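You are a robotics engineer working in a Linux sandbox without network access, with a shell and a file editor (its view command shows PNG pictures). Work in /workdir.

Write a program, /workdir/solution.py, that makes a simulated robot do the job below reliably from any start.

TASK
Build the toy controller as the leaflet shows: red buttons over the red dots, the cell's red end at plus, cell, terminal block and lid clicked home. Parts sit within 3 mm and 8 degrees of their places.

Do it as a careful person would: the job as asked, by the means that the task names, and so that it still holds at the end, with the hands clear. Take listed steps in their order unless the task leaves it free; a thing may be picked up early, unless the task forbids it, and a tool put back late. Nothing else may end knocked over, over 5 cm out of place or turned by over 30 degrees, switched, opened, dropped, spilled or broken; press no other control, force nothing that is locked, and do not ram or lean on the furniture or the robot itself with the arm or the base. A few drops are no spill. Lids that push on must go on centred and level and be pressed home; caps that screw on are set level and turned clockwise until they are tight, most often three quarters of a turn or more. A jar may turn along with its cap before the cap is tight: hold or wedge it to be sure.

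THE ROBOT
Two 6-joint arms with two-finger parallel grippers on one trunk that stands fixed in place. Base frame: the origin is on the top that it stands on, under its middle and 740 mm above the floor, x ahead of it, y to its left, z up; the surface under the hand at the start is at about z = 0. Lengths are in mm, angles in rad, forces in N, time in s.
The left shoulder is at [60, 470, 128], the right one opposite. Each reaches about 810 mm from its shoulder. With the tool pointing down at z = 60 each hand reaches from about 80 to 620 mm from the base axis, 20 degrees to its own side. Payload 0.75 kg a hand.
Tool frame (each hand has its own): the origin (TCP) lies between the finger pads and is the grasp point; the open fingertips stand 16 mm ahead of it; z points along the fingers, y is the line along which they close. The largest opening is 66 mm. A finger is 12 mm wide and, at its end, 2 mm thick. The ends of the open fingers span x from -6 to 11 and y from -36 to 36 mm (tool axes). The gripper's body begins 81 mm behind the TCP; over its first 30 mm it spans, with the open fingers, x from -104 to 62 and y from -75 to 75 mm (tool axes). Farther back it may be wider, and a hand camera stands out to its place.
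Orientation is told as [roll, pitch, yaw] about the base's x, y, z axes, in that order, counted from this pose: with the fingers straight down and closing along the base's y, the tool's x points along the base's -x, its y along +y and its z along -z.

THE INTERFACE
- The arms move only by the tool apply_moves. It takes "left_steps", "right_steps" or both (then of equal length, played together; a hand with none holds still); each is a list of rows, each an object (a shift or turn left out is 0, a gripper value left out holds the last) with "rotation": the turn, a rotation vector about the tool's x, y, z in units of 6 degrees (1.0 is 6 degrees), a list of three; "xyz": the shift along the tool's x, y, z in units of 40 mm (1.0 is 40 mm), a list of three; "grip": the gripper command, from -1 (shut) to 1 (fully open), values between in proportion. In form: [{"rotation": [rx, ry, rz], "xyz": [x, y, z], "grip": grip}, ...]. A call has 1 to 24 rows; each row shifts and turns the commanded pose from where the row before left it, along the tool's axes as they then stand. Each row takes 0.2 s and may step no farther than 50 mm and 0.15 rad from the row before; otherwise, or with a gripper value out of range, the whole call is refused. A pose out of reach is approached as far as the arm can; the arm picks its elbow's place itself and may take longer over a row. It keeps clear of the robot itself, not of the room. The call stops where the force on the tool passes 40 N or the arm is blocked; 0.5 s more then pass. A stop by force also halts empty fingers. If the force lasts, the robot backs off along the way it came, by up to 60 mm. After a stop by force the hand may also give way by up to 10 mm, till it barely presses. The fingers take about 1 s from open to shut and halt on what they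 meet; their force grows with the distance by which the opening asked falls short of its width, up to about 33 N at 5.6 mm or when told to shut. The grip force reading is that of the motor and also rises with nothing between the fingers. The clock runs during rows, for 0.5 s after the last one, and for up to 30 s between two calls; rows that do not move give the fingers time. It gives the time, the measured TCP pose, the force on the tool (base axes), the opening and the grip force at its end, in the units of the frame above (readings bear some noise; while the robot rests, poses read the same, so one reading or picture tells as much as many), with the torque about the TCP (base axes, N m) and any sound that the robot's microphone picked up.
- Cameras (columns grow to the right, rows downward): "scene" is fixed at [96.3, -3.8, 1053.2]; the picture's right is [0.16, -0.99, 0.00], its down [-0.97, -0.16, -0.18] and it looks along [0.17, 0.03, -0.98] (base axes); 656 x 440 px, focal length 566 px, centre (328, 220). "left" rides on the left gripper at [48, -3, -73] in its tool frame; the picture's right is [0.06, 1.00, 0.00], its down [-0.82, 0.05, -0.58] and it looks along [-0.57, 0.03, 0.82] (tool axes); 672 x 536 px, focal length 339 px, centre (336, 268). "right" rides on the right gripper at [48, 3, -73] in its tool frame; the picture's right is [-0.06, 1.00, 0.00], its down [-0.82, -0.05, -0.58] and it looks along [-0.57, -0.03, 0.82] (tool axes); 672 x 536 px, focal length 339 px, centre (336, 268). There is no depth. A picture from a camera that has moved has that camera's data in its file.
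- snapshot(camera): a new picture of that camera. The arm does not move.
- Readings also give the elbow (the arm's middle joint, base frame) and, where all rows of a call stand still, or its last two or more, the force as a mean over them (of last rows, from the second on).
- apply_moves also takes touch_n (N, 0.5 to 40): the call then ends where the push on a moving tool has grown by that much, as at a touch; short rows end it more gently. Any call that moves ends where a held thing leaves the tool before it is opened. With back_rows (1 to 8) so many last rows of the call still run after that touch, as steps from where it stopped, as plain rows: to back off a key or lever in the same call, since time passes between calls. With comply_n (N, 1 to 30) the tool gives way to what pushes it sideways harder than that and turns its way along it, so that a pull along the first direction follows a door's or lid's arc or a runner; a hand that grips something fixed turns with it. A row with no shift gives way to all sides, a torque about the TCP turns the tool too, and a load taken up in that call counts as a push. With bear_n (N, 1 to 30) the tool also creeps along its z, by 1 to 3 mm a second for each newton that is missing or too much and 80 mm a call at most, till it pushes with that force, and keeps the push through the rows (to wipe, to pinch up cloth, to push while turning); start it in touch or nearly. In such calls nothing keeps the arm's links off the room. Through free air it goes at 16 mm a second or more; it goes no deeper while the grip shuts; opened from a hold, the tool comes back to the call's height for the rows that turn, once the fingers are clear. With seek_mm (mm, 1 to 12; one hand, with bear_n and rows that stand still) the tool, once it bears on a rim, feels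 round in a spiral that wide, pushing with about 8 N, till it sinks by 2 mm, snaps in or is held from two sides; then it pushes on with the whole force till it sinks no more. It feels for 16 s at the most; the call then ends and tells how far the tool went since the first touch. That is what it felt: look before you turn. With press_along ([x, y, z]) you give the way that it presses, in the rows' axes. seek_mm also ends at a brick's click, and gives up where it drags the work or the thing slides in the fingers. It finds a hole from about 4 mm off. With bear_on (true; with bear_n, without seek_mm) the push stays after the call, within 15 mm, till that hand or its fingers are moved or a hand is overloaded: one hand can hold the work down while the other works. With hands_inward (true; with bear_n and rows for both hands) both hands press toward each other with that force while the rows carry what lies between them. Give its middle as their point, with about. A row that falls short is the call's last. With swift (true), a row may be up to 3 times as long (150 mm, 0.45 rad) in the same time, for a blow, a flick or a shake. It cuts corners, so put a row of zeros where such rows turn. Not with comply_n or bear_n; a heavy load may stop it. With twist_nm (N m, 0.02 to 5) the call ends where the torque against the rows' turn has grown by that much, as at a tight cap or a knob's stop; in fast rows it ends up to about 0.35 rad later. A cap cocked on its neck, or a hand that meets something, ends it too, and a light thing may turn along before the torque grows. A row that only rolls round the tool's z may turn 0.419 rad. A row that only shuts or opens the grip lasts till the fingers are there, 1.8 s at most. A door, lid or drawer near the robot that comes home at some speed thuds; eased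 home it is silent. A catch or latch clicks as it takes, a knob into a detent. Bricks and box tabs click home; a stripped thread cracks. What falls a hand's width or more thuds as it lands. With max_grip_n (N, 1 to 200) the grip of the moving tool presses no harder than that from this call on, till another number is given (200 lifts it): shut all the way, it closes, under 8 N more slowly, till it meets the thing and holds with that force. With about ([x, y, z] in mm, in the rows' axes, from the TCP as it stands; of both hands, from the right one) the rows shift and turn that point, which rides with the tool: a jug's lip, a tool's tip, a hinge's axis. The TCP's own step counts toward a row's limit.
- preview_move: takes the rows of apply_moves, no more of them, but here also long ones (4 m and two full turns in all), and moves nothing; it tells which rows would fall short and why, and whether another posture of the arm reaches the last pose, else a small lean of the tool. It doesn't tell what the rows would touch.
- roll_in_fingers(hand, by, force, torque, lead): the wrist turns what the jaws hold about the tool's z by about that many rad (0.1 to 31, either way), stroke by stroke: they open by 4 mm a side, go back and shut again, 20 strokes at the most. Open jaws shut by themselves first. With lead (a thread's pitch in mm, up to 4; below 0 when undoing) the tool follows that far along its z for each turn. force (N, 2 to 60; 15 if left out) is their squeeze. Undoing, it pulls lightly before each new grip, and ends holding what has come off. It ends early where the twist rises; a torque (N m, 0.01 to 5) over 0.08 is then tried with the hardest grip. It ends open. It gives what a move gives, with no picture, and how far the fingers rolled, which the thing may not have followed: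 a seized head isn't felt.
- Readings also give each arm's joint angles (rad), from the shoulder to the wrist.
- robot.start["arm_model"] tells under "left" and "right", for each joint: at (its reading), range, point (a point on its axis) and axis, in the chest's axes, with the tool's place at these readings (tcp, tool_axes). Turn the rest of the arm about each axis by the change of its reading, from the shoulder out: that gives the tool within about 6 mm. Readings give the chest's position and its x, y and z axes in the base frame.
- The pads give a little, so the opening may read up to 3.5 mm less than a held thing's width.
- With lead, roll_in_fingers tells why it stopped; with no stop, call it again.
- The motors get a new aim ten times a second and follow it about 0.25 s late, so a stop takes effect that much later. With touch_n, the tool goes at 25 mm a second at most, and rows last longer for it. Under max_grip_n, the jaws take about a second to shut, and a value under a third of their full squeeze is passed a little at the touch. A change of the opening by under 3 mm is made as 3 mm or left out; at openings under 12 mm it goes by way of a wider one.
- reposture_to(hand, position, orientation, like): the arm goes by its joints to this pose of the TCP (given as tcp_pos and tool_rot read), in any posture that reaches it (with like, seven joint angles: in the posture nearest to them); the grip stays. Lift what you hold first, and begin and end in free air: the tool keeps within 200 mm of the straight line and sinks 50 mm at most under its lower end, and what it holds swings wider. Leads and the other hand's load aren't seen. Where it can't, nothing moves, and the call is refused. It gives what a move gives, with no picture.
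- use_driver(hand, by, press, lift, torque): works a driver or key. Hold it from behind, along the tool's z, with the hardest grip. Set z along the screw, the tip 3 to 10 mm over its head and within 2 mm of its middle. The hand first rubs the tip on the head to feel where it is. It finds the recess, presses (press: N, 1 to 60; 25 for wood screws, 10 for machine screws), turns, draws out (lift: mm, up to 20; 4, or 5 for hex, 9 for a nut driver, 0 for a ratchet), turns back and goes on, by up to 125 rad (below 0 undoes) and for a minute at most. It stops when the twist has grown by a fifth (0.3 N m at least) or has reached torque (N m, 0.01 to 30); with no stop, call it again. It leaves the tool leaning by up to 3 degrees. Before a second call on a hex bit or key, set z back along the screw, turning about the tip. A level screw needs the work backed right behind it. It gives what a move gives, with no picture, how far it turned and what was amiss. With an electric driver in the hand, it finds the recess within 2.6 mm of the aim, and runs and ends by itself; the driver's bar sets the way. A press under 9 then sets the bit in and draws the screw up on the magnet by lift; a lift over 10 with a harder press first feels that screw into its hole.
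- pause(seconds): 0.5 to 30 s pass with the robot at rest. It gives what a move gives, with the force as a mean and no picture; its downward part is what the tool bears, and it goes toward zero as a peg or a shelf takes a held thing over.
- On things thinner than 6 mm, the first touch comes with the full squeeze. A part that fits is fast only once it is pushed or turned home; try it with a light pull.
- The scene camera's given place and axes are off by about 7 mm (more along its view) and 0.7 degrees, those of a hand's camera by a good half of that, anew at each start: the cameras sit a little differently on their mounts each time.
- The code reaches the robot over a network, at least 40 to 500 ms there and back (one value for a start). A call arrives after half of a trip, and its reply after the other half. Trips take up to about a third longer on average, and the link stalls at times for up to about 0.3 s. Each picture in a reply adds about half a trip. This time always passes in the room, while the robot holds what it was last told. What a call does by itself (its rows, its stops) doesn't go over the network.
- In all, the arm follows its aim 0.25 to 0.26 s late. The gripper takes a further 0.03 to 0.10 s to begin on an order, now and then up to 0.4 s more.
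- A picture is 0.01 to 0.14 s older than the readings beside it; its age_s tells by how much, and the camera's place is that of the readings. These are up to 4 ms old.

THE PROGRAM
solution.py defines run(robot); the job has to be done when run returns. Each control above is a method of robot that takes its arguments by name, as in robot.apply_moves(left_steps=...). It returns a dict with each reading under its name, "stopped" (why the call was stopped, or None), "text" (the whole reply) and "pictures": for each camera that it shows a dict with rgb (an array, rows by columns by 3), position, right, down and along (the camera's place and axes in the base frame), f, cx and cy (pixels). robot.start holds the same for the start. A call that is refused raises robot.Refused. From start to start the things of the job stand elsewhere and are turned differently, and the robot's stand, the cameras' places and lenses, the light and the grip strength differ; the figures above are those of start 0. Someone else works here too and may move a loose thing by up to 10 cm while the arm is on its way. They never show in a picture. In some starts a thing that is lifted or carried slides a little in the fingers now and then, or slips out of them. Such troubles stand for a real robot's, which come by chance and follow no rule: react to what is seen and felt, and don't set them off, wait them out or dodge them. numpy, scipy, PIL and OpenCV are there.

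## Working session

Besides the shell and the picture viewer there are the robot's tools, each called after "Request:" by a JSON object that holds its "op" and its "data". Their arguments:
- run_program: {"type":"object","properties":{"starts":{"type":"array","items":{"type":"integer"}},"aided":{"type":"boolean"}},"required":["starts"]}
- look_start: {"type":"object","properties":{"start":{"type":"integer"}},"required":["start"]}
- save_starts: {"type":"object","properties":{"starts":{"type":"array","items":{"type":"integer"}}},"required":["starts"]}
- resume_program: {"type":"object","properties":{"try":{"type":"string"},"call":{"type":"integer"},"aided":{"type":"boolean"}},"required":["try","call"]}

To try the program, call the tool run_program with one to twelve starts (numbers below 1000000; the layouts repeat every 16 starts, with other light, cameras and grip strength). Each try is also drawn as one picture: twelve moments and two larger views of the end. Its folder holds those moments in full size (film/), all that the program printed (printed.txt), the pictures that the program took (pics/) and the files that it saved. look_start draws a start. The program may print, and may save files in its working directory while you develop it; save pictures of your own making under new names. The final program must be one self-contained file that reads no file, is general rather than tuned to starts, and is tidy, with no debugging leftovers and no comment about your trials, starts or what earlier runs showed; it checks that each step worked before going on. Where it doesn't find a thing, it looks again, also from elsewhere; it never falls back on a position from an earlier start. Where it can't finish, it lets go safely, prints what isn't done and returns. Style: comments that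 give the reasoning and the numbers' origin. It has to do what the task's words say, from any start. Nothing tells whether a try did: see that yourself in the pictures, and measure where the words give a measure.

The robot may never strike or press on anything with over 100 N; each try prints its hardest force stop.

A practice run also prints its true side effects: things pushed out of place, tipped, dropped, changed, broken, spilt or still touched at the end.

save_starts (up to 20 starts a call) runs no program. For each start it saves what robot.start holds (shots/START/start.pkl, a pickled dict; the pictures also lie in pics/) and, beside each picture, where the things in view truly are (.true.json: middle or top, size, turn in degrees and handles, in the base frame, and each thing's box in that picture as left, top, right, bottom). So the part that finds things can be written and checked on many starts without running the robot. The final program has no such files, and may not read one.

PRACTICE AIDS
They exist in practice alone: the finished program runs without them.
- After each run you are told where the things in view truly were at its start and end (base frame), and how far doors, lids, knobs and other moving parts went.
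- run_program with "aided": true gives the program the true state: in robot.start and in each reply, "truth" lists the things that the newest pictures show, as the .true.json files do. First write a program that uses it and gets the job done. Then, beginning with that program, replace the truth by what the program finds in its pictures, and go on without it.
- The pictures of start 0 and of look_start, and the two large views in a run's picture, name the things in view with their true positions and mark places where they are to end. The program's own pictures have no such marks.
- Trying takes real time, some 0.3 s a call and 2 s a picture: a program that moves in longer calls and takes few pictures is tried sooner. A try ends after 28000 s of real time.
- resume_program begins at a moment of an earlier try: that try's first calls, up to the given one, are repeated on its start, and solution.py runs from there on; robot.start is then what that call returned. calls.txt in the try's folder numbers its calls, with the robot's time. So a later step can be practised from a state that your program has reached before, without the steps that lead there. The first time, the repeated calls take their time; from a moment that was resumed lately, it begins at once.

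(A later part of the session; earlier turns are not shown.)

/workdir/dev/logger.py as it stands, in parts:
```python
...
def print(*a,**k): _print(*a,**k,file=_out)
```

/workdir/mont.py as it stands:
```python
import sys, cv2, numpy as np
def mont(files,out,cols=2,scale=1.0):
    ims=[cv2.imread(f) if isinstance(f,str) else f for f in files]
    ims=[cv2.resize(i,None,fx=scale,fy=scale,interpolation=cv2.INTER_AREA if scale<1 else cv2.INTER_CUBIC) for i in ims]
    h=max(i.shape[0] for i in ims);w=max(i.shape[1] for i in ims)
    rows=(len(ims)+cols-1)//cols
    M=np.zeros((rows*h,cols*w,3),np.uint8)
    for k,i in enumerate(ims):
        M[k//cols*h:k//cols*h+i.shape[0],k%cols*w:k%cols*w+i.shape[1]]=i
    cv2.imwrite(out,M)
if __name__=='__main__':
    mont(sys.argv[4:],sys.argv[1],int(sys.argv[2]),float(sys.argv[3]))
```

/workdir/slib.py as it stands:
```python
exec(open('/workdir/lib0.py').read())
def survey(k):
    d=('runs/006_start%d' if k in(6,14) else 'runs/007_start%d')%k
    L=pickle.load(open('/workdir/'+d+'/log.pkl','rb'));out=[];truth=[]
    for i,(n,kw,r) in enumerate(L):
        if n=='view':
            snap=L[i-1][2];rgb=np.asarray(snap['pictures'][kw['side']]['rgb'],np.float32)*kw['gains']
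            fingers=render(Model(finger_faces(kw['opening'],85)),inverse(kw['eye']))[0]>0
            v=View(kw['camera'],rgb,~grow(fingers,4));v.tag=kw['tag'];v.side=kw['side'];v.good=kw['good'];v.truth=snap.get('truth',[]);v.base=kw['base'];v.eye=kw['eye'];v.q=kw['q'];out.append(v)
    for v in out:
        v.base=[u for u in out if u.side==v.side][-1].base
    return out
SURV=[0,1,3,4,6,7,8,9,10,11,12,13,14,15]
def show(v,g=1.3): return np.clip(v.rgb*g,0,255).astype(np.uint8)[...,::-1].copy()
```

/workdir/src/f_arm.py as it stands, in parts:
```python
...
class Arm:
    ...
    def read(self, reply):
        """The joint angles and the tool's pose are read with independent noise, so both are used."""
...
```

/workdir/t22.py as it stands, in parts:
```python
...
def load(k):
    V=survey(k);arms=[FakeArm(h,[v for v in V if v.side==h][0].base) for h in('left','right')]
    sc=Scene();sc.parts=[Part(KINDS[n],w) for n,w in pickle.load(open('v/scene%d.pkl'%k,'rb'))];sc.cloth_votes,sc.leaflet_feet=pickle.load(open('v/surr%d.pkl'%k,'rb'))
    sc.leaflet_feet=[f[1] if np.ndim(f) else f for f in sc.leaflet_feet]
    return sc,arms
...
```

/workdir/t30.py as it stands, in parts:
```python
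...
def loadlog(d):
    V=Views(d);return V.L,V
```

```bash
cd /workdir && cat src/h_job.py; for f in dev/logger.py dev/run.py dev/short.py t30.py t32.py t33.py show.sh lk.sh lib0.py; do echo "#### $f"; cat $f; done
```

```text
# ----------------------------------------------------------------------------- the job

def nearest_way(kind, where, to):
    """Of the poses that look the same as `where`, the one most like `to`."""
    if kind is CELL:
        local = where[:3, :3].T @ to[:3, 2]
        return where @ pose(axes=rx(np.arctan2(-local[1], local[2])))
    ways = [where] + [where @ pose(axes=rz(np.pi))] * (kind in (LID, PAD))
    return min(ways, key=lambda way: norm(difference(way, to)[3:]))


def apart_in_view(model, a, b, view):
    """How far two poses of a model lie apart across the line of sight (mm, root mean square)."""
    gaps = project(view.camera, apply(a, model.points)) - project(view.camera, apply(b, model.points))
    return np.sqrt((gaps ** 2).sum(1).mean()) / FOCAL * norm((a - view.camera)[:3, 3])


FINGERTIPS = pose([TIP_MIDDLE, 0, TIP])
FIXED = 1e-4        # the doubt of what a fit must leave alone


class Hold:
    """A part in the fingers, with its pose in the tool's frame."""

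    def __init__(self, part, in_hand, width):
        self.part, self.in_hand, self.width = part, in_hand, width


class Job:
    def __init__(self, robot):
        self.robot, self.scene = robot, Scene()
        self.arms = [Arm(robot, side) for side in SHOULDER]
        self.working = None
        self.lid = LID_SEAT

    # ------------------------------------------------------------------------- getting about

    def parking(self, arm):
        """Out of the other arm's way, high over its own end of the table."""
        s = np.sign(SHOULDER[arm.side][1])
        return solve_joints(arm.side, pose([300, 400 * s, 150], rz(-0.28 * s) @ FINGERS_DOWN))

    def park(self):
        if self.working:
            self.travel(self.working, self.working.calibration.tool(self.parking(self.working)))
            self.working = None

    def move(self, arm, goals, opening=None, **options):
        why = arm.follow(goals, opening, **options)
        if arm.held and arm.opening < arm.held.width / 3:
            raise Trouble(f"the {arm.held.part.kind.name} has left the fingers")
        if why:
            raise Trouble(f"the {arm.side} arm stopped: {why}")

    def slide(self, arm, goal, mm=8, opening=None):
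        self.move(arm, arm.straight(arm.tool, goal, mm), opening)

    def travel(self, arm, goal, opening=None):
        """Turns the joints evenly to the goal, lifting the hand wherever it would pass too low."""
        if self.working not in (None, arm):
            self.park()
        self.working = arm
        if not arm.in_step:
            arm.jump(arm.q)
        start, end = arm.q, arm.joints(goal)
        n = int(max(abs(end - start).max() / 0.12, norm((goal - arm.tool)[:3, 3]) / 38)) + 1
        path = np.array([arm.calibration.tool(start + (end - start) * k / n) for k in range(n + 1)])
        room = Room(self.scene.heights(), 8)
        clear = room.clearance(path, max(arm.opening, opening or 0), 0)
        if arm.held:
            clear = np.minimum(clear, room.over(path, apply(arm.held.in_hand, arm.held.part.kind.edges), room.for_fingers))
        # A short hop needs no more room than it has at its ends.
        lifts = np.clip((20 if n > 2 else min(20, clear[0], clear[-1])) - clear, 0, 150)
        lifts = np.max([np.r_[lifts[1:], 0], lifts, np.r_[0, lifts[:-1]]], 0)
        lifts = (lifts - 12 * abs(np.arange(n + 1) - np.arange(n + 1)[:, None])).max(1)
        poses = [raised(T, lift) for T, lift in zip(path[:-1], lifts)][int(lifts[0] < 2):]
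        poses += [raised(goal, lift) for lift in np.arange(lifts[-1], 2, -12)]
        goals = [np.clip(q, JOINT_LOW - 0.1, JOINT_HIGH + 0.03) for q in map(arm.calibration.joints, poses) if np.isfinite(q).all()]
        # The last row is short, so that the soft arm doesn't swing past its goal.
        self.move(arm, goals + [end + 0.2 * (([start] + goals)[-1] - end), end], opening)

    # ------------------------------------------------------------------------- looking

    def viewpoint(self, arm, point, distance, sight):
        """A tool pose from which the camera sees the point, clear of the fingers, and its cost."""
        room, options = Room(self.scene.heights(), 8), []
        axes = np.array([rz(k * 15 * DEG) @ ry(pitch * DEG) @ FINGERS_DOWN for k in range(24) for pitch in range(-45, 46, 15)])
        for share, row in itertools.product((1, 0.8, 1.2), (140, 60, 210)):
            line = axes @ arm.calibration.eye[:3, :3] @ unit(rays([(CENTRE[0], row)])[0])
            tools = np.tile(np.eye(4), (len(axes), 1, 1))
            tools[:, :3, :3], tools[:, :3, 3] = axes, point - share * distance * line - axes @ arm.calibration.eye[:3, 3]
            turning = np.nan_to_num(abs(arm.calibration.rough_joints(tools) - arm.q).max(1))
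            cost = strain(arm, tools) + 0.4 * turning + 2 * abs(share - 1) + abs(row - 140) / 200
            cost += (4 if distance > 200 else 20) * (1 - line @ sight)
            cost[room.clearance(tools, WIDE_OPEN, 0) < 25] = np.inf
            options.append((cost.min(), tools[cost.argmin()]))
        return min(options, key=lambda option: option[0])

    def look_at(self, arms, point, distance, sight=-UP, focus=None):
        options = [(*self.viewpoint(arm, np.array(point, float), distance, sight), arm) for arm in arms]
        cost, tool, arm = min(options, key=lambda option: option[0] + (option[2] is not self.working))
        if np.isfinite(cost):
            self.travel(arm, tool, WIDE_OPEN)
            view = arm.look()
            if view.doubt < 4:
                self.scene.update(view, focus)

    def get_bearings(self, arm):
        """Looks at the housing from all round till the arm knows where it stands."""
        s = -np.sign(SHOULDER[arm.side][1])
        for k in range(12):
            self.look_at([arm], [s * (20 + 50 * (k % 2)), 20 * (k % 3) - 10 * (k // 3), 15], 250 - 12 * (k // 2))
            if len(arm.calibration.sightings) >= 2:
                self.scene.post = arm.calibration.base[:2, 3]
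                return
        raise Trouble(f"the {arm.side} hand's camera doesn't find the housing")

    def survey(self, arm, round_=0, till=None):
        """Looks over this arm's half of the table; each round does so from other places."""
        s = -np.sign(SHOULDER[arm.side][1])
        shift = rz(2.4 * round_) @ [40.0 * min(round_, 1), 0, 0]
        for x, y in ((150, -80), (320, -70), (330, 60), (180, 50), (310, 180), (170, 190), (20, 170), (20, -70)):
            if not (till and self.scene.loose(till)):
                self.look_at([arm], np.array([s * x, y, 15]) + shift, 250 - 20 * (round_ % 3), rot(shift / 150) @ -UP)

    def search(self, kind, round_):
        """Looks for a part of this kind: first round where one went missing, then everywhere."""
        spots = [spot for missed, spot in self.scene.missed if missed is kind][-2:]
        self.scene.missed = [entry for entry in self.scene.missed if entry[0] is not kind]
        for spot, k in itertools.product(spots[::-1], range(4)):
            if not self.scene.loose(kind):
                self.look_at(self.arms, spot * [1, 1, 0] + rz(2.1 * k) @ [60 * (k > 0), 0, 15], 230)
        for arm in self.arms[::-1 if kind is PAD else 1]:
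            self.survey(arm, round_, kind)

    # ------------------------------------------------------------------------- taking and putting

    def choose(self, places):
        kind = places[0].kind
        rooms = {part: Room(self.scene.heights(part)) for part in self.scene.loose(kind)}
        plans = [plan_carry(part, places, self.arms, room, False) for part, room in rooms.items()]
        for plan in plans:
            plan.cost += 2 * max(0, 0.8 - plan.part.merit) + 0.3 * (plan.arm is not self.working)
        if min(plan.cost for plan in plans) > 2.8:
            def handiness(part):
                taking = grasp_costs(kind, [part.where], self.arms, rooms[part], 0.3)[0] + part.grudge(self.arms)
                return taking.min() + 2 * (part.where[2, 2] < 0.7) + 2 * max(0, 0.8 - part.merit) - 2 * part.on_its_way
            part = min(rooms, key=handiness)
            plans.append(plan_carry(part, places, self.arms, rooms[part], True))
        return min(plans, key=lambda plan: plan.cost)

    def approach(self, plan):
        """Hovers over the part and looks. Gives the tool's pose for the grasp, or None if the part isn't as thought."""
        arm, old = plan.arm, plan.part
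        self.travel(arm, raised(old.where @ plan.tool, HOVER), plan.width + 2 * GAP + 8)
        self.scene.update(arm.look(), old)
        for part in self.scene.loose(old.kind):
            where = nearest_way(old.kind, part.where, old.where)
            change = difference(where, old.where)
            if part is not old and norm(change[:3]) < 9 and norm(change[3:]) < 12 * DEG:
                part.where, plan.part = where, part
                tool = where @ plan.tool
                if Room(self.scene.heights(part)).clearance(tool[None], plan.width)[0] > -1.5:
                    return tool
        old.failures.append((arm, old.where @ plan.tool))
        return None

    def take(self, plan, tool):
        arm, part = plan.arm, plan.part
        part.failures.append((arm, tool))       # struck out once the part has been set down well
        # The fingers come in along the faces that they are to hold.
        way_in = UP - tool[:3, 1] * tool[2, 1]
        over = shifted(tool, 22 * way_in)
        self.move(arm, arm.straight(arm.tool, over, 12) + arm.straight(over, shifted(tool, 9 * way_in), 7), plan.width + 2 * GAP)
        self.slide(arm, tool, 3.1)
        miss = (arm.tool @ FINGERTIPS - tool @ FINGERTIPS)[:3, 3]
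        note("take", part.kind.name, miss)
        if 1.2 < miss[2] < 4:
            self.slide(arm, raised(arm.tool, -miss[2]), 1)
        elif miss[2] >= 4:
            raise Trouble(f"the fingers don't get down beside the {part.kind.name}")
        arm.grip(0)
        note("opening", arm.opening, plan.width, arm.reply[f"{arm.side}_grasp_force"])
        if not plan.width - 4.5 < arm.opening < plan.width + 2:
            arm.grip(min(WIDE_OPEN, max(arm.opening, plan.width) + 2 * GAP))
            raise Trouble(f"the fingers don't hold the {part.kind.name} as they should")
        # The jaws have centred the part and squared it to their faces. It still lies on the ground,
        # which gives the depth that a single picture can't.
        view = arm.look()
        y = arm.tool[:3, 1]
        where = nudged(part.where, np.r_[y * ((arm.tool @ inverse(plan.tool) - part.where)[:3, 3] @ y),
                                         np.cross(tool[:3, 1], y)])
        where = fit(part.kind.model, where, [view], [2, 2, FIXED, FIXED, FIXED, 0.03], (3, 2, 2, 1, 1, 0, 0))
        note("at grasp", difference(inverse(arm.tool) @ where, inverse(plan.tool)) * [1, 1, 1, 57, 57, 57], misfit(part.kind.model, where, view))
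        self.scene.parts.remove(part)
        arm.held = Hold(part, inverse(arm.tool) @ where, plan.width)
        self.see_held(arm, view)
        self.slide(arm, shifted(arm.tool, 24 * way_in), 8)

    def see_held(self, arm, view):
        """The held part's pose. It is measured afresh if the picture shows that it has slid."""
        model, expected = arm.held.part.kind.model, arm.tool @ arm.held.in_hand
        where = fit(model, expected, [view], [3, 0.5, 3, 0.02, 0.2, 0.02], (4, 3, 2, 2, 1, 1, 1, 0, 0), arm.tool[:3, :3])
        apart = apart_in_view(model, where, expected, view)
        note("held", difference(inverse(arm.tool) @ where, arm.held.in_hand) * [1, 1, 1, 57, 57, 57], apart, misfit(model, where, view))
        if apart < 0.45:
            return expected
        where = fit(model, where, [view], [3, 0.5, 3, 0.02, 0.2, 0.02], (5, 4, 3, 2, 2, 1, 1, 0, 0), arm.tool[:3, :3])
        arm.held.in_hand = inverse(arm.tool) @ where
        return where

    def let_go(self, arm):
        part, width = arm.held.part, arm.held.width
        part.where, part.views, part.inspections = arm.tool @ arm.held.in_hand, [], 0
        self.scene.parts.append(part)
        arm.held = None
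        arm.grip(width + 2 * GAP)
        if arm.in_step:
            self.slide(arm, raised(arm.tool, HOVER), 12)
        else:
            arm.rise(HOVER)

    def put_down(self, arm, where):
        part = arm.held.part
        self.travel(arm, raised(where, 22) @ inverse(arm.held.in_hand))
        self.see_held(arm, arm.look())
        goal = where @ inverse(arm.held.in_hand)
        self.slide(arm, raised(goal, 7), 8)
        self.slide(arm, raised(goal, -0.5), 2.6)
        note("put down", (arm.tool @ arm.held.in_hand - where)[:3, 3])
        self.let_go(arm)
        part.where, part.on_its_way = where, True
        self.scene.update(arm.look(), part)

    # ------------------------------------------------------------------------- fitting

    def seat_in_view(self, place, view, where):
        """Where the view shows the place's seat to be, going by the walls round it. Its part is at `where`."""
        on_lid = place.kind is PAD
        model, frame, seen = (LID.model, LID_SEAT, self.lid) if on_lid else (HOUSING, np.eye(4), np.eye(4))
        middle = place.seat[:3, 3] * [1, 1, 0] + UP * (0 if on_lid else POCKET_TOP)
        near = [face for face in model.faces if norm(face[0].mean(0) - middle) < 48 or place.kind is LID]
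        hiding = [(part.kind.model, part.where) for part in self.scene.parts if part.place and (part.kind is PAD) == on_lid]
        found = fit(Model(moved(near, pose(-middle))), seen @ pose(middle), [view.without((place.kind.model, where), *hiding)],
                    [0.7, 0.7, FIXED, FIXED, FIXED, 0.002], (2, 1, 1, 0))
        note("fixture", difference(found, seen @ pose(middle)) * [1, 1, 1, 57, 57, 57], view.doubt)
        return nearest_way(place.kind, found @ pose(-middle) @ inverse(frame) @ place.seat, where)

    def sight_held(self, arm, place):
        """Takes a picture and gives the poses of the held part and of its seat."""
        view = arm.look()
        where = self.see_held(arm, view)
        return where, self.seat_in_view(place, view, where)

    def line_up(self, arm, place):
        """Brings the part to just over the rim of its place. Gives how high it then is over its seat.

        Friction makes small corrections erratic. So each try backs off and comes down with every
        joint going the same way as before; the arm then errs alike, and the error can be trimmed off.
        """
        where, seat = self.sight_held(arm, place)
        edges = place.kind.edges
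        foot = edges[edges[:, 2] < edges[:, 2].min() + 0.3]
        tool = raised(seat, place.depth + 2.5) @ inverse(arm.held.in_hand)
        back = arm.joints(raised(tool, 8)) - arm.joints(tool)
        back, trim = np.copysign(np.maximum(abs(back), 0.008), back), np.zeros(6)
        for k in range(6):
            goal = arm.joints(tool) + trim
            self.move(arm, [goal + share * back for share in (1.2, 1, 0.6, 0.3, 0.1, 0)])
            where, seat = self.sight_held(arm, place)
            gaps = apply(where, foot) - apply(seat, foot)
            note("align", k, difference(where, seat) * [1, 1, 1, 57, 57, 57], abs(gaps[:, :2]).max())
            if abs(gaps[:, :2]).max() < 0.5 + 0.1 * k and np.ptp(gaps[:, 2]) < 1.5:
                break
            trim += (arm.joints(tool) - arm.q) * (0.9 if k == 0 else 0.6)
            tool = raised(seat, place.depth + 2.5) @ inverse(arm.held.in_hand)
        return (where - seat)[2, 3]

    def insert(self, plan):
        arm, part, place = plan.arm, plan.part, plan.place
        high = max(place.depth + 12, WALL_TOP + 6 - place.seat[2, 3] - part.kind.edges[:, 2].min())
        self.travel(arm, raised(plan.goal, high - place.short) @ inverse(arm.held.in_hand))
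        clicks = arm.clicks
        for _ in range(4):
            height = self.line_up(arm, place)
            self.slide(arm, raised(arm.tool, -height + (place.short if place.kind is PAD else -1.5)), 2)
            where, seat = self.sight_held(arm, place)
            error = difference(where, seat)
            note("down", error * [1, 1, 1, 57, 57, 57], arm.reply[f"{arm.side}_ft_force"], arm.clicks - clicks)
            if error[2] < max(place.short + 2, place.depth / 2) and norm(error[3:]) < 5 * DEG:
                break
            self.slide(arm, raised(arm.tool, place.depth + 8), 6)
        else:
            raise Trouble(f"the {part.kind.name} doesn't go into its place")
        if place.clicks and part.kind is not CELL:
            for force in (8, 14, 20, 26, 30):
                if arm.clicks == clicks:
                    arm.push(force)
                    note("push", force, difference(arm.tool @ arm.held.in_hand, seat) * [1, 1, 1, 57, 57, 57], arm.clicks - clicks)
        self.let_go(arm)
        part.where = seat
        self.check_seat(arm, part, place)
        if place.clicks and arm.clicks == clicks:
            self.press(part)
            self.check_seat(self.working, part, place)
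        if part.kind is LID:
            self.lid = nearest_way(LID, part.where, LID_SEAT)

    def check_seat(self, arm, part, place):
        view = arm.look()
        seat = self.seat_in_view(place, view, part.where)
        where = fit(part.kind.model, seat, [view], [1, 1, 3, 0.1, 0.1, 0.05], (4, 3, 2, 2, 1, 1, 0))
        self.scene.weigh(view)
        note("RESULT", place.name, difference(where, seat) * [1, 1, 1, 57, 57, 57], apart_in_view(part.kind.model, where, seat, view), misfit(part.kind.model, where, view), merit_of(part.kind, where, view))
        part.where, part.place = where, place

    def press(self, part):
        """Presses on the middle of the part's top with the shut fingers till it clicks."""
        top = part.where[:3, 3] + UP * part.kind.model.points[:, 2].max()
        # The tips' long side lies across the part, where it can't slip off a round back.
        tools = np.array([pose(top, rz(s * QUARTER) @ FINGERS_DOWN) @ inverse(FINGERTIPS) for s in (-1, 1)])
        costs = [strain(arm, tools) + 0.3 * (arm is not self.working) for arm in self.arms]
        a, k = np.unravel_index(np.argmin(costs), (2, 2))
        arm, tool, clicks = self.arms[a], tools[k], self.arms[a].clicks
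        self.travel(arm, raised(tool, 12), 0)
        arm.look()
        self.slide(arm, tool, 3)
        for force in (8, 14, 20, 26, 30):
            if arm.clicks == clicks:
                arm.push(force)
                note("PRESS", force, difference(arm.tool @ FINGERTIPS, tool @ FINGERTIPS) * [1, 1, 1, 57, 57, 57], arm.clicks - clicks)
        arm.rise(HOVER)
        arm.grip(40)

    # ------------------------------------------------------------------------- the whole

    def recover(self):
        """After trouble: lifts the hand clear, puts back what it still holds, and looks at the spot."""
        arm = self.working
        if arm is None:
            return
        spot = (arm.tool @ FINGERTIPS)[:3, 3]
        if arm.held and arm.opening < arm.held.width / 3:
            self.scene.missed.append((arm.held.part.kind, spot))
            arm.held = None
        if spot[2] < 80:
            arm.rise(40)
        if arm.held:
            self.put_down(arm, arm.held.part.where)
        self.look_at(self.arms, spot * [1, 1, 0] + 15 * UP, 210)

    def advance(self, places, attempt):
        """Does the next thing toward filling one of these places."""
        kind = places[0].kind
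        if not self.scene.loose(kind):
            return self.search(kind, attempt + 1)
        plan = self.choose(places)
        part, sight = plan.part, plan.part.wanted_sight()
        note("PLAN", kind.name, part.where[:3, 3], part.where[2, :3], part.merit, plan.arm.side, plan.place and plan.place.name, plan.cost, sight, plan.arm.reply["t"])
        if sight is not None or not np.isfinite(plan.cost):
            part.inspections += 1
            return self.look_at(self.arms, part.where[:3, 3], 160, -UP if sight is None else sight, part)
        tool = self.approach(plan)
        if tool is not None:
            self.take(plan, tool)
            if plan.place:
                self.insert(plan)
            else:
                plan.part.failures.clear()
                self.put_down(plan.arm, plan.goal)

    def open_places(self, step):
        return [place for place in step if not any(part.place is place for part in self.scene.parts)]

    def work(self):
        for arm in self.arms:
            arm.find_fingertips([self.robot.start["pictures"][arm.side]["rgb"]])
            arm.jump(self.parking(arm))
        for arm in self.arms[::-1]:
            self.get_bearings(arm)
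            self.survey(arm)
        note("found", [sum(p.kind is kind for p in self.scene.parts) for kind in (CELL, TERMINAL, SWITCH, LID, PAD)])
        for step in STEPS:
            troubled = False
            for attempt in range(10 * len(step) + 12):
                try:
                    if troubled:
                        self.recover()
                    troubled = False
                    if not self.open_places(step):
                        break
                    self.advance(self.open_places(step), attempt)
                except Trouble as trouble:
                    note("TROUBLE", trouble)
                    troubled = True
        self.park()
#### dev/logger.py
import pickle,time,traceback
np.set_printoptions(suppress=True,linewidth=200,precision=2)
LOG=[]
class Spy:
    def __init__(s,robot): s._r=robot;s.start=robot.start;s.Refused=robot.Refused;LOG.append(('start',{},robot.start))
    def __getattr__(s,name):
        def call(**k):
            r=getattr(s._r,name)(**k);LOG.append((name,k,r));return r
        return call
def save_log():
    pickle.dump(LOG,open('log.pkl','wb'))
_out=open('debug.txt','w',buffering=1);_print=print
def print(*a,**k): _print(*a,**k,file=_out)
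#### dev/run.py
def note(*a): print(*[round(float(x),2) if isinstance(x,(float,np.floating)) else x for x in a])
_look=Arm.look
def look(self):
    n=len(self.calibration.sightings);pred=self.calibration.predict(self.reading)[0];v=_look(self);good=len(self.calibration.sightings)>n
    print('   look #%d'%sum(e[0]=='snapshot' for e in LOG),self.side,'grid' if good else 'NOGRID',difference(v.camera,pred)[:3],'call',sum(e[0] not in('view','start') for e in LOG),'cpu %.0f'%time.process_time())
    LOG.append(('view',dict(side=self.side,tag=('look',),camera=v.camera,gains=self.gains,good=good,opening=self.opening,eye=self.calibration.eye,base=self.calibration.base,q=self.q,held=self.held and (self.held.part.kind.name,self.held.in_hand)),{}))
    if len(LOG)%40<2: save_log()
    return v
Arm.look=look
_read=Arm.read
def read(self,reply):
    odd=[l for l in reply['text'].split('\n') if not l.startswith(('left_','right_','chest','t:','left joints','right joints'))]
    if odd and reply.get('t',0)>0: print('   TEXT',' | '.join(odd)[:250])
    _read(self,reply)
Arm.read=read
import os
START=int(os.getcwd().split('start')[-1]) if 'start' in os.getcwd() else -1
def run(robot):
    t0=time.time()
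    try: Job(Spy(robot)).work()
    except Exception: traceback.print_exc();traceback.print_exc(file=_out)
    save_log();print('END');_print('wall %.0f cpu %.0f'%(time.time()-t0,time.process_time()))
#### dev/short.py
S=list(STEPS)
STEPS[:]={0:[S[0],S[1]],9:[S[0],S[1]],1:[S[2],S[4]],3:[S[3],S[4]],4:[S[4],S[5]],8:[S[4],S[6]]}[START]
#### t30.py
exec(open('lib0.py').read())
class Views:
    def __init__(s,d):
        s.d='/workdir/runs/'+d+'/'
        if not os.path.exists(s.d+'light.pkl'):
            L=pickle.load(open(s.d+'log.pkl','rb'))
            for n,k,r in L: r.pop('pictures',None)
            pickle.dump(L,open(s.d+'light.pkl','wb'));os.remove(s.d+'log.pkl')
        s.L=pickle.load(open(s.d+'light.pkl','rb'));s.meta=[None]+[k for n,k,r in s.L if n=='view']
        s.files=[None]+sorted([f for f in glob.glob(s.d+'pics/*.png') if not os.path.basename(f).startswith('000')],key=lambda f:int(os.path.basename(f).split('_')[0]))
    def __len__(s): return len(s.meta)
    def __getitem__(s,i):
        kw=s.meta[i];rgb=cv2.imread(s.files[i])[...,::-1].astype(np.float32)*kw['gains']
        fingers=render(Model(finger_faces(kw['opening'],85)),inverse(kw['eye']))[0]>0
        v=View(kw['camera'],rgb,~grow(fingers,4));v.__dict__.update({k:kw[k] for k in kw if k!='camera'});v.tool=v.camera@inverse(v.eye);return v
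def loadlog(d):
    V=Views(d);return V.L,V
#### t32.py
exec(open('t30.py').read().split("if __name__")[0])
KINDS={k.name:k for k in (CELL,TERMINAL,SWITCH,PAD,LID)}
def tile(v,point=None,r=30,size=360,model=None,where=None,label='',gain=None):
    if v.held and point is None:
        where=v.camera@inverse(v.eye)@v.held[1] if where is None else where;model=KINDS[v.held[0]].model;point=where[:3,3]
    if point is None: point=(v.camera@inverse(v.eye)@pose([3.5,0,16]))[:3,3]
    c=project(v.camera,np.array(point,float));R=int(r*FOCAL/norm(v.camera[:3,3]-point))
    c=np.clip(c,R,np.array(SIZE)-R);win=(int(c[0])-R,int(c[1])-R,int(c[0])+R,int(c[1])+R);s=size/(2*R)
    im=cv2.resize(zoom(v.rgb,win,1,gain),(size,size),interpolation=cv2.INTER_CUBIC)
    if model is not None: outline(im,model,inverse(v.camera)@where,s,win,(0,255,255))
    cv2.putText(im,str(label),(3,16),0,.55,(255,255,255),2);return im
if __name__=='__main__':
    L,V=loadlog(sys.argv[1]);ims=[]
    for a in sys.argv[3:]:
        n,*p=a.split(':');ims.append(tile(V[int(n)],np.array(eval(p[0]),float) if p else None,float(sys.argv[2]),label=n))
    mont(ims,'/tmp/m.png',min(5,len(ims)))
#### t33.py
exec(open('t30.py').read())
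L,V=loadlog(sys.argv[1]);side=sys.argv[2];a,b=map(int,sys.argv[3].split('-'))
c=0;s=0
for n,k,r in L:
    if n in('view','start'): continue
    c+=1;s+=n=='snapshot'
    if a<=c<=b:
        if n=='snapshot': print(c,'snap',s,[(t['centre'],t['yaw'],t['tilt']) for t in r.get('truth',[]) if sys.argv[4] in t['name']][:2]);continue
        print(c,n,len(k.get(side+'_steps',[])),{x:k[x] for x in k if x in('bear_n',)},[x['grip'] for x in k.get(side+'_steps',[]) if 'grip' in x],r['t'],r[side+'_tcp_pos'],r[side+'_tool_rot'],r[side+'_opening'],r[side+'_ft_force'],r['stopped'])
if len(sys.argv)>5: mont([np.clip(V[int(i)].rgb*1.1,0,255).astype(np.uint8)[...,::-1].copy() for i in sys.argv[5:]],'/tmp/m.png',3,0.7)
#### show.sh
#!/bin/bash
# show.sh run from to
grep -v "^   look" runs/$1/debug.txt | sed -n "$2,$3p" | sed -E 's/ +/ /g; s/\[ /[/g; s/ \]/]/g' | cut -c1-${4:-170}
#### lk.sh
#!/bin/bash
grep -E "look #|^(down|RESULT|at grasp|put down|TROUBLE)" runs/$1/debug.txt | awk '{if($1=="look"){n=$2}else{printf "%s:%s ",n,$1}}' | cut -c1-${2:-900}; echo
#### lib0.py
import pickle,time,glob,json,sys,os
for _n in sorted(glob.glob('/workdir/src/[a-y]_*.py')): exec(compile(open(_n).read(),_n,'exec'))
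from mont import mont
np.set_printoptions(suppress=True,linewidth=200,precision=2)
def outline(im,model,M,s,win,col=(0,255,0)):
    sh=render(model,M,win,s)[0];e=(sh!=np.roll(sh,1,0))|(sh!=np.roll(sh,1,1));im[e]=col;return im
def zoom(rgb,win,s,gain=None):
    c=crop(rgb,win).astype(np.float32);g=gain or 235/np.percentile(c,99)
    return cv2.resize(np.clip(c*g,0,255).astype(np.uint8)[...,::-1].copy(),None,fx=s,fy=s,interpolation=cv2.INTER_CUBIC)
def scatter(series,xl,yl,title='',size=(600,420)):
    im=np.full((size[1],size[0],3),255,np.uint8)
    P=lambda x,y:(int((x-xl[0])/(xl[1]-xl[0])*size[0]),int((yl[1]-y)/(yl[1]-yl[0])*size[1]))
    for lim,hor in((xl,0),(yl,1)):
        st=10**np.floor(np.log10((lim[1]-lim[0])/2.5));st*=2 if (lim[1]-lim[0])/st>12 else 1
        for v in np.arange(np.ceil(lim[0]/st)*st,lim[1],st):
            a,b=(P(xl[0],v),P(xl[1],v)) if hor else (P(v,yl[0]),P(v,yl[1]));cv2.line(im,a,b,(120,)*3 if abs(v)<1e-9 else (225,)*3);cv2.putText(im,'%g'%round(v,6),(a[0]+2,a[1]-3),0,.4,(0,0,0))
    for x,y,c,m in series:
        for a,b in zip(x,y):
            if np.isfinite(a+b): cv2.circle(im,P(a,b),2,c,-1) if m=='.' else cv2.drawMarker(im,P(a,b),c,cv2.MARKER_TILTED_CROSS,7)
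    cv2.putText(im,title,(60,16),0,.55,(0,0,0));return im
```

```bash
cd /workdir && export OMP_NUM_THREADS=1 OPENBLAS_NUM_THREADS=1 && cat > t37.py <<'E'
exec(open('lib0.py').read())
import collections
for k in range(16):
    T=json.load(open(glob.glob(f'shots/{k}/pics/*scene.true.json')[0]))
    T=T if isinstance(T,list) else T.get('things',T)
    if k==0:
        for t in T: print({a:b for a,b in t.items() if a not in('box',)})
    d=[(round(min(np.hypot(t['centre'][0]-60,t['centre'][1]-s) for s in(470,-470))),t['name'],t['centre']) for t in T if 'centre' in t and any(w in t['name'] for w in('switch','pad','cell','term','lid'))]
    print(k,len(d),sorted(d)[:2])
E
python3 t37.py | cut -c1-260
```

```text
{'name': 'large micro switch', 'centre': [303.0, 322.0, 20.0], 'size': [28.0, 10.0, 19.0], 'yaw': 154.0, 'tilt': 0, 'foot_top_z': [11.0, 30.0]}
{'name': 'large micro switch', 'centre': [169.0, 199.0, 9.0], 'size': [28.0, 10.0, 19.0], 'yaw': -59.0, 'tilt': 0, 'foot_top_z': [0.0, 19.0]}
{'name': 'large micro switch', 'centre': [208.0, 250.0, 20.0], 'size': [28.0, 10.0, 19.0], 'yaw': -80.0, 'tilt': 0, 'foot_top_z': [11.0, 30.0]}
{'name': 'large micro switch', 'centre': [313.0, 376.0, 5.0], 'size': [28.0, 10.0, 19.0], 'yaw': 166.0, 'tilt': 90, 'foot_top_z': [0.0, 10.0]}
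{'name': 'large micro switch', 'centre': [355.0, 312.0, 20.0], 'size': [28.0, 10.0, 19.0], 'yaw': 177.0, 'tilt': 0, 'foot_top_z': [11.0, 30.0]}
{'name': 'large micro switch', 'centre': [336.0, 147.0, 20.0], 'size': [28.0, 10.0, 19.0], 'yaw': 100.0, 'tilt': 0, 'foot_top_z': [11.0, 30.0]}
{'name': 'large micro switch', 'centre': [463.0, 216.0, 20.0], 'size': [28.0, 10.0, 19.0], 'yaw': -5.0, 'tilt': 0, 'foot_top_z': [11.0, 30.0]}
{'name': 'large micro switch', 'centre': [374.0, 269.0, 20.0], 'size': [28.0, 10.0, 19.0], 'yaw': -96.0, 'tilt': 0, 'foot_top_z': [11.0, 30.0]}
{'name': 'wooden key pad', 'centre': [268.0, -150.0, 21.0], 'size': [22.0, 13.0, 20.0], 'yaw': -90.0, 'tilt': 0, 'foot_top_z': [11.0, 31.0]}
{'name': 'wooden key pad', 'centre': [290.0, -192.0, 21.0], 'size': [22.0, 13.0, 20.0], 'yaw': -69.0, 'tilt': 0, 'foot_top_z': [11.0, 31.0]}
{'name': 'wooden key pad', 'centre': [453.0, -174.0, 21.0], 'size': [22.0, 13.0, 20.0], 'yaw': 14.0, 'tilt': 0, 'foot_top_z': [11.0, 31.0]}
{'name': 'wooden key pad', 'centre': [431.0, -204.0, 21.0], 'size': [22.0, 13.0, 20.0], 'yaw': -166.0, 'tilt': 0, 'foot_top_z': [11.0, 31.0]}
{'name': 'wooden key pad', 'centre': [399.0, -307.0, 21.0], 'size': [22.0, 13.0, 20.0], 'yaw': 167.0, 'tilt': 0, 'foot_top_z': [11.0, 31.0]}
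{'name': 'wooden key pad', 'centre': [362.0, -153.0, 21.0], 'size': [22.0, 13.0, 20.0], 'yaw': -145.0, 'tilt': 0, 'foot_top_z': [11.0, 31.0]}
{'name': 'wooden key pad', 'centre': [375.0, -242.0, 21.0], 'size': [22.0, 13.0, 20.0], 'yaw': 147.0, 'tilt': 0, 'foot_top_z': [11.0, 31.0]}
{'name': 'rechargeable cell', 'centre': [348.0, 211.0, 18.0], 'size': [50.0, 14.0, 14.0], 'yaw': 20.0, 'tilt': 0, 'foot_top_z': [11.0, 25.0]}
0 16 [(265, 'large micro switch', [208.0, 250.0, 20.0]), (270, 'large micro switch', [313.0, 376.0, 5.0])]
1 16 [(238, 'wooden key pad', [256.0, -335.0, 21.0]), (250, 'wooden key pad', [303.0, -412.0, 21.0])]
2 16 [(221, 'wooden key pad', [251.0, -359.0, 21.0]), (298, 'wooden key pad', [321.0, -326.0, 21.0])]
3 16 [(252, 'large micro switch', [220.0, 275.0, 9.0]), (281, 'large micro switch', [189.0, 220.0, 9.0])]
4 16 [(175, 'large micro switch', [215.0, 388.0, 9.0]), (179, 'large micro switch', [178.0, 336.0, 5.0])]
5 16 [(203, 'large micro switch', [193.0, 316.0, 9.0]), (248, 'wooden key pad', [288.0, -373.0, 21.0])]
6 16 [(169, 'large micro switch', [204.0, 382.0, 9.0]), (231, 'large micro switch', [192.0, 280.0, 15.0])]
7 16 [(201, 'wooden key pad', [247.0, -396.0, 7.0]), (217, 'large micro switch', [235.0, 342.0, 9.0])]
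8 16 [(237, 'wooden key pad', [290.0, -414.0, 21.0]), (286, 'wooden key pad', [342.0, -420.0, 21.0])]
9 16 [(234, 'large micro switch', [250.0, 334.0, 9.0]), (245, 'large micro switch', [209.0, 276.0, 20.0])]
10 16 [(229, 'large micro switch', [174.0, 271.0, 9.0]), (233, 'wooden key pad', [272.0, -373.0, 21.0])]
11 16 [(151, 'large micro switch', [180.0, 378.0, 9.0]), (195, 'large micro switch', [226.0, 368.0, 9.0])]
12 16 [(252, 'wooden key pad', [262.0, -320.0, 21.0]), (253, 'wooden key pad', [294.0, -374.0, 21.0])]
13 16 [(248, 'large micro switch', [239.0, 299.0, 20.0]), (294, 'wooden key pad', [349.0, -415.0, 10.0])]
14 16 [(267, 'wooden key pad', [271.0, -307.0, 21.0]), (291, 'large micro switch', [274.0, 273.0, 20.0])]
15 16 [(199, 'large micro switch', [161.0, 298.0, 9.0]), (216, 'wooden key pad', [252.0, -372.0, 21.0])]
```

```bash
cd /workdir && cat t22.py t36.py; ls runs; ls runs/013_start1; cat runs/013_start1/printed.txt | cut -c1-220 | head -50
```

```text
exec(open('slib.py').read())
class FakeArm:
    def __init__(s,side,base): s.side=side;s.calibration=Calibration(side);s.calibration.base=base
KINDS={K.name:K for K in(CELL,TERMINAL,SWITCH,LID,PAD)}
def load(k):
    V=survey(k);arms=[FakeArm(h,[v for v in V if v.side==h][0].base) for h in('left','right')]
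    sc=Scene();sc.parts=[Part(KINDS[n],w) for n,w in pickle.load(open('v/scene%d.pkl'%k,'rb'))];sc.cloth_votes,sc.leaflet_feet=pickle.load(open('v/surr%d.pkl'%k,'rb'))
    sc.leaflet_feet=[f[1] if np.ndim(f) else f for f in sc.leaflet_feet]
    return sc,arms
def tilt(T): return int(round(np.arccos(np.clip(-T[2,2],-1,1))/DEG))
def simulate(k):
    sc,arms=load(k);out=[];t0=time.process_time()
    for step in STEPS:
        places=list(step);kind=places[0].kind;n=0
        while places and n<14:
            n+=1;rooms={p:Room(sc.heights(p)) for p in sc.loose(kind)}
            plans=sorted([plan_carry(p,places,arms,rooms[p],False) for p in sc.loose(kind)],key=lambda p:p.cost);plan=plans[0]
            if plan.cost>2.8:
                cand=sorted(sc.loose(kind),key=lambda p:(grasp_costs(kind,[p.where],arms,rooms[p],.3)[0]+GRASPS[kind].costs).min()+3*(p.where[2,2]<.7)-2*getattr(p,'moved',0))
                plan=min([plan,plan_carry(cand[0],places,arms,rooms[cand[0]],True)],key=lambda p:p.cost)
            if not np.isfinite(plan.cost): out.append('STUCK %s %s'%(kind.name,[p.where[:3,3].round().tolist() for p in sc.loose(kind)]));break
            out.append('%s%s:%s%d/%d%s=%.1f'%(kind.name[0],'' if plan.place else '~',plan.arm.side[0].upper(),tilt(plan.part.where@plan.tool),tilt(plan.goal@plan.tool),'w' if plan.width>20 else '',plan.cost))
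            plan.part.where=plan.goal;plan.part.place=plan.place;plan.part.moved=1
            if plan.place: places.remove(plan.place)
    print(k,'yh %.0f'%inverse(arms[0].calibration.base)[1,3],' '.join(out),'%.0fs'%(time.process_time()-t0),flush=True)
if __name__=='__main__':
    for k in sys.argv[1:]: simulate(int(k))
exec(open('t30.py').read())
for d in ('013_start8','013_start1','013_start3'):
    L,V=loadlog(d);seen=set()
    for i,(n,k,r) in enumerate(L):
        if r and 'out of reach' in r.get('text',''):
            side='left' if 'left_steps' in k else 'right';key=tuple(np.round(r[side+'_joint angles'],1))
            if key not in seen and len(seen)<5: print(d,side,np.delete(r[side+'_joint angles'],2)*JOINT_SIGN[side],r[side+'_tcp_pos'],r['text'].split('(row')[1].split(')')[0][:90])
            seen.add(key)
for d,ids,z0 in (('013_start4',range(1,23),19),('013_start8',range(1,22),19),('013_start8',(28,30),40),('013_start4',(29,),40)):
    L,V=loadlog(d);sc=Scene();views=[]
    if z0<30:
        w=pose({'013_start4':[16.73,176.13,19],'013_start8':[42.4,146.84,19]}[d])
        for i in ids:
            v=V[i]
            if v.good and norm(v.camera[:3,3]-w[:3,3])<260 and v.shows(w[:3,3]+COLLARS).sum()>5: views.append(v)
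        sc.weigh(views[-1]);sc.find_lid(views[-1],None)
        if not sc.parts: sc.weigh(views[0]);sc.find_lid(views[0],None)
        w=sc.parts[0].where
    else: views=[V[i] for i in ids];w=LID_SEAT
    w=fit(LID.model,w,views,[3,3,3,.003,.003,.05],(3,2,2,1,1,1,0,0,0));print(d,len(views),w[:3,3],rotvec(w[:3,:3])*57)
002_start1
003_start0
004_start0
005_start0
006_start14
006_start6
007_start0
007_start1
007_start10
007_start11
007_start12
007_start13
007_start15
007_start3
007_start4
007_start7
007_start8
007_start9
008_start2
009_start10
010_start10
010_start7
011_start3
012_start0
012_start9
013_start0
013_start1
013_start3
013_start4
013_start8
013_start9
calls.txt
debug.txt
film
film.png
light.pkl
pics
printed.txt
solution.py
wall 6544 cpu 927
```

View /workdir/runs/013_start1/film.png

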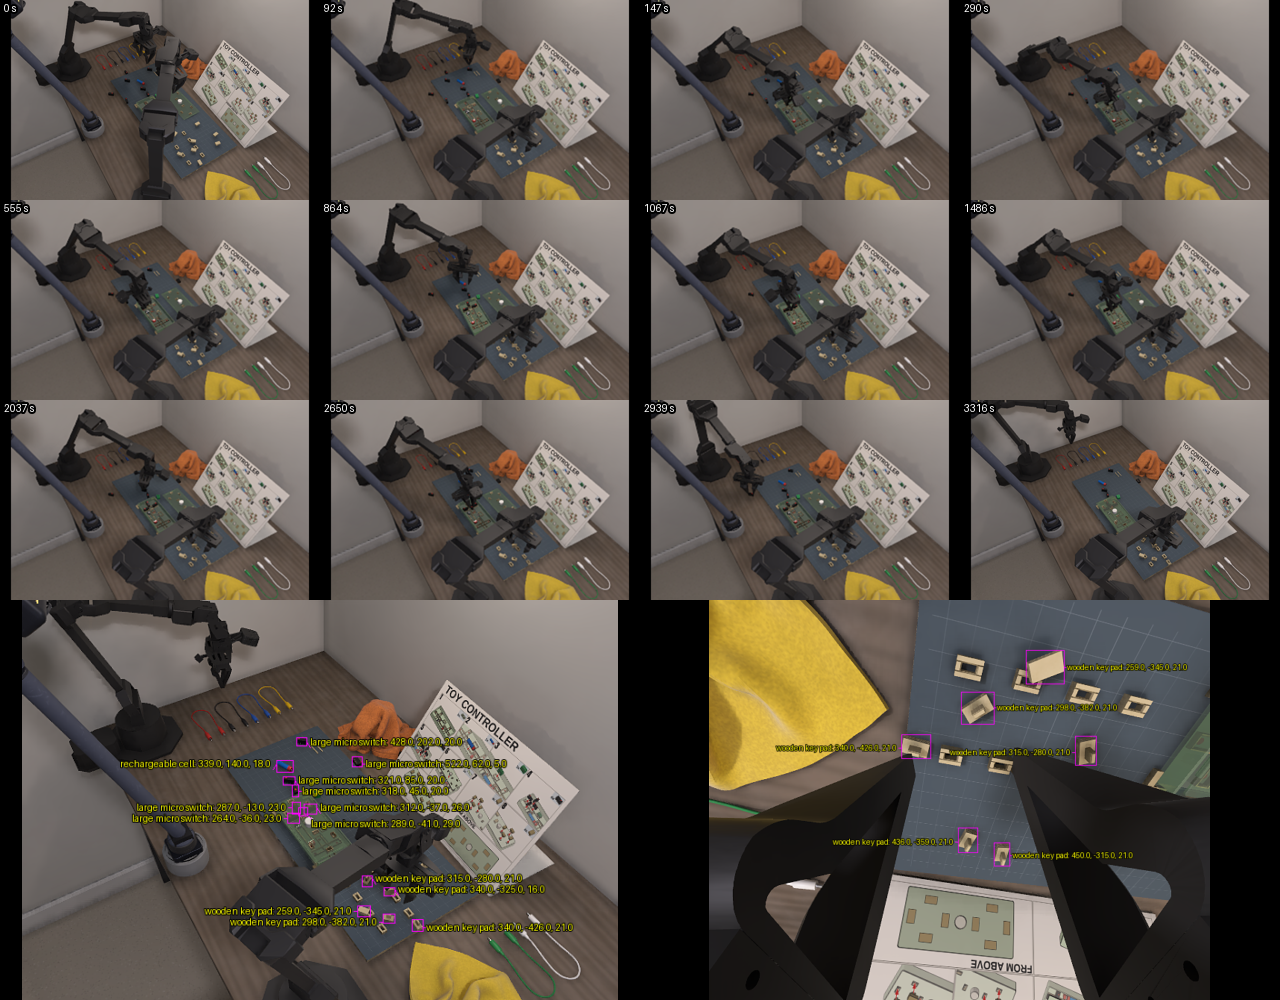

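```bash
cd /workdir && export OMP_NUM_THREADS=1 OPENBLAS_NUM_THREADS=1 && cat > t38.py <<'E'
exec(open('t30.py').read())
L,V=loadlog('013_start4')
n=0
for nm,k,r in L:
    if nm=='snapshot':
        n+=1
        if n in (24,29):
            for t in r['truth']: print({a:b for a,b in t.items() if a not in('box',)})
            print()
E
python3 t38.py | cut -c1-250
```

```text
{'name': 'large micro switch', 'centre': [215.0, 388.0, 9.0], 'size': [28.0, 10.0, 19.0], 'yaw': -123.0, 'tilt': 0, 'foot_top_z': [0.0, 19.0]}
{'name': 'large micro switch', 'centre': [179.0, 172.0, 5.0], 'size': [28.0, 10.0, 19.0], 'yaw': -83.0, 'tilt': 90, 'foot_top_z': [0.0, 10.0]}
{'name': 'large micro switch', 'centre': [166.0, 225.0, 9.0], 'size': [28.0, 10.0, 19.0], 'yaw': -87.0, 'tilt': 0, 'foot_top_z': [0.0, 19.0]}
{'name': 'large micro switch', 'centre': [178.0, 336.0, 5.0], 'size': [28.0, 10.0, 19.0], 'yaw': -124.0, 'tilt': 90, 'foot_top_z': [0.0, 10.0]}
{'name': 'large micro switch', 'centre': [405.0, 225.0, 20.0], 'size': [28.0, 10.0, 19.0], 'yaw': -1.0, 'tilt': 0, 'foot_top_z': [11.0, 30.0]}
{'name': 'large micro switch', 'centre': [361.0, 169.0, 20.0], 'size': [28.0, 10.0, 19.0], 'yaw': 177.0, 'tilt': 0, 'foot_top_z': [11.0, 30.0]}
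{'name': 'large micro switch', 'centre': [439.0, 167.0, 20.0], 'size': [28.0, 10.0, 19.0], 'yaw': 169.0, 'tilt': 0, 'foot_top_z': [11.0, 30.0]}
{'name': 'large micro switch', 'centre': [495.0, 161.0, 20.0], 'size': [28.0, 10.0, 19.0], 'yaw': 0.0, 'tilt': 0, 'foot_top_z': [11.0, 30.0]}
{'name': 'wooden key pad', 'centre': [254.0, -227.0, 21.0], 'size': [22.0, 13.0, 20.0], 'yaw': 180.0, 'tilt': 0, 'foot_top_z': [11.0, 31.0]}
{'name': 'wooden key pad', 'centre': [440.0, -180.0, 21.0], 'size': [22.0, 13.0, 20.0], 'yaw': -94.0, 'tilt': 0, 'foot_top_z': [11.0, 31.0]}
{'name': 'wooden key pad', 'centre': [409.0, -183.0, 21.0], 'size': [22.0, 13.0, 20.0], 'yaw': -74.0, 'tilt': 0, 'foot_top_z': [11.0, 31.0]}
{'name': 'wooden key pad', 'centre': [368.0, -217.0, 21.0], 'size': [22.0, 13.0, 20.0], 'yaw': 60.0, 'tilt': 0, 'foot_top_z': [11.0, 31.0]}
{'name': 'wooden key pad', 'centre': [311.0, -239.0, 21.0], 'size': [22.0, 13.0, 20.0], 'yaw': -59.0, 'tilt': 0, 'foot_top_z': [11.0, 31.0]}
{'name': 'wooden key pad', 'centre': [409.0, -333.0, 10.0], 'size': [22.0, 13.0, 20.0], 'yaw': 158.0, 'tilt': 0, 'foot_top_z': [0.0, 20.0]}
{'name': 'wooden key pad', 'centre': [460.0, -241.0, 21.0], 'size': [22.0, 13.0, 20.0], 'yaw': 127.0, 'tilt': 0, 'foot_top_z': [11.0, 31.0]}
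{'name': 'rechargeable cell', 'centre': [295.0, 214.0, 18.0], 'size': [50.0, 14.0, 14.0], 'yaw': -156.0, 'tilt': 11, 'foot_top_z': [10.0, 26.0]}

{'name': 'large micro switch', 'centre': [215.0, 388.0, 9.0], 'size': [28.0, 10.0, 19.0], 'yaw': -123.0, 'tilt': 0, 'foot_top_z': [0.0, 19.0]}
{'name': 'large micro switch', 'centre': [179.0, 172.0, 5.0], 'size': [28.0, 10.0, 19.0], 'yaw': -83.0, 'tilt': 90, 'foot_top_z': [0.0, 10.0]}
{'name': 'large micro switch', 'centre': [166.0, 225.0, 9.0], 'size': [28.0, 10.0, 19.0], 'yaw': -87.0, 'tilt': 0, 'foot_top_z': [0.0, 19.0]}
{'name': 'large micro switch', 'centre': [178.0, 336.0, 5.0], 'size': [28.0, 10.0, 19.0], 'yaw': -124.0, 'tilt': 90, 'foot_top_z': [0.0, 10.0]}
{'name': 'large micro switch', 'centre': [405.0, 225.0, 20.0], 'size': [28.0, 10.0, 19.0], 'yaw': -1.0, 'tilt': 0, 'foot_top_z': [11.0, 30.0]}
{'name': 'large micro switch', 'centre': [361.0, 169.0, 20.0], 'size': [28.0, 10.0, 19.0], 'yaw': 177.0, 'tilt': 0, 'foot_top_z': [11.0, 30.0]}
{'name': 'large micro switch', 'centre': [439.0, 167.0, 20.0], 'size': [28.0, 10.0, 19.0], 'yaw': 169.0, 'tilt': 0, 'foot_top_z': [11.0, 30.0]}
{'name': 'large micro switch', 'centre': [495.0, 161.0, 20.0], 'size': [28.0, 10.0, 19.0], 'yaw': 0.0, 'tilt': 0, 'foot_top_z': [11.0, 30.0]}
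{'name': 'wooden key pad', 'centre': [254.0, -227.0, 21.0], 'size': [22.0, 13.0, 20.0], 'yaw': 180.0, 'tilt': 0, 'foot_top_z': [11.0, 31.0]}
{'name': 'wooden key pad', 'centre': [440.0, -180.0, 21.0], 'size': [22.0, 13.0, 20.0], 'yaw': -94.0, 'tilt': 0, 'foot_top_z': [11.0, 31.0]}
{'name': 'wooden key pad', 'centre': [409.0, -183.0, 21.0], 'size': [22.0, 13.0, 20.0], 'yaw': -74.0, 'tilt': 0, 'foot_top_z': [11.0, 31.0]}
{'name': 'wooden key pad', 'centre': [368.0, -217.0, 21.0], 'size': [22.0, 13.0, 20.0], 'yaw': 60.0, 'tilt': 0, 'foot_top_z': [11.0, 31.0]}
{'name': 'wooden key pad', 'centre': [311.0, -239.0, 21.0], 'size': [22.0, 13.0, 20.0], 'yaw': -59.0, 'tilt': 0, 'foot_top_z': [11.0, 31.0]}
{'name': 'wooden key pad', 'centre': [409.0, -333.0, 10.0], 'size': [22.0, 13.0, 20.0], 'yaw': 158.0, 'tilt': 0, 'foot_top_z': [0.0, 20.0]}
{'name': 'wooden key pad', 'centre': [276.0, -333.0, 10.0], 'size': [22.0, 13.0, 20.0], 'yaw': -32.0, 'tilt': 0, 'foot_top_z': [0.0, 20.0]}
{'name': 'wooden key pad', 'centre': [460.0, -241.0, 21.0], 'size': [22.0, 13.0, 20.0], 'yaw': 127.0, 'tilt': 0, 'foot_top_z': [11.0, 31.0]}
```

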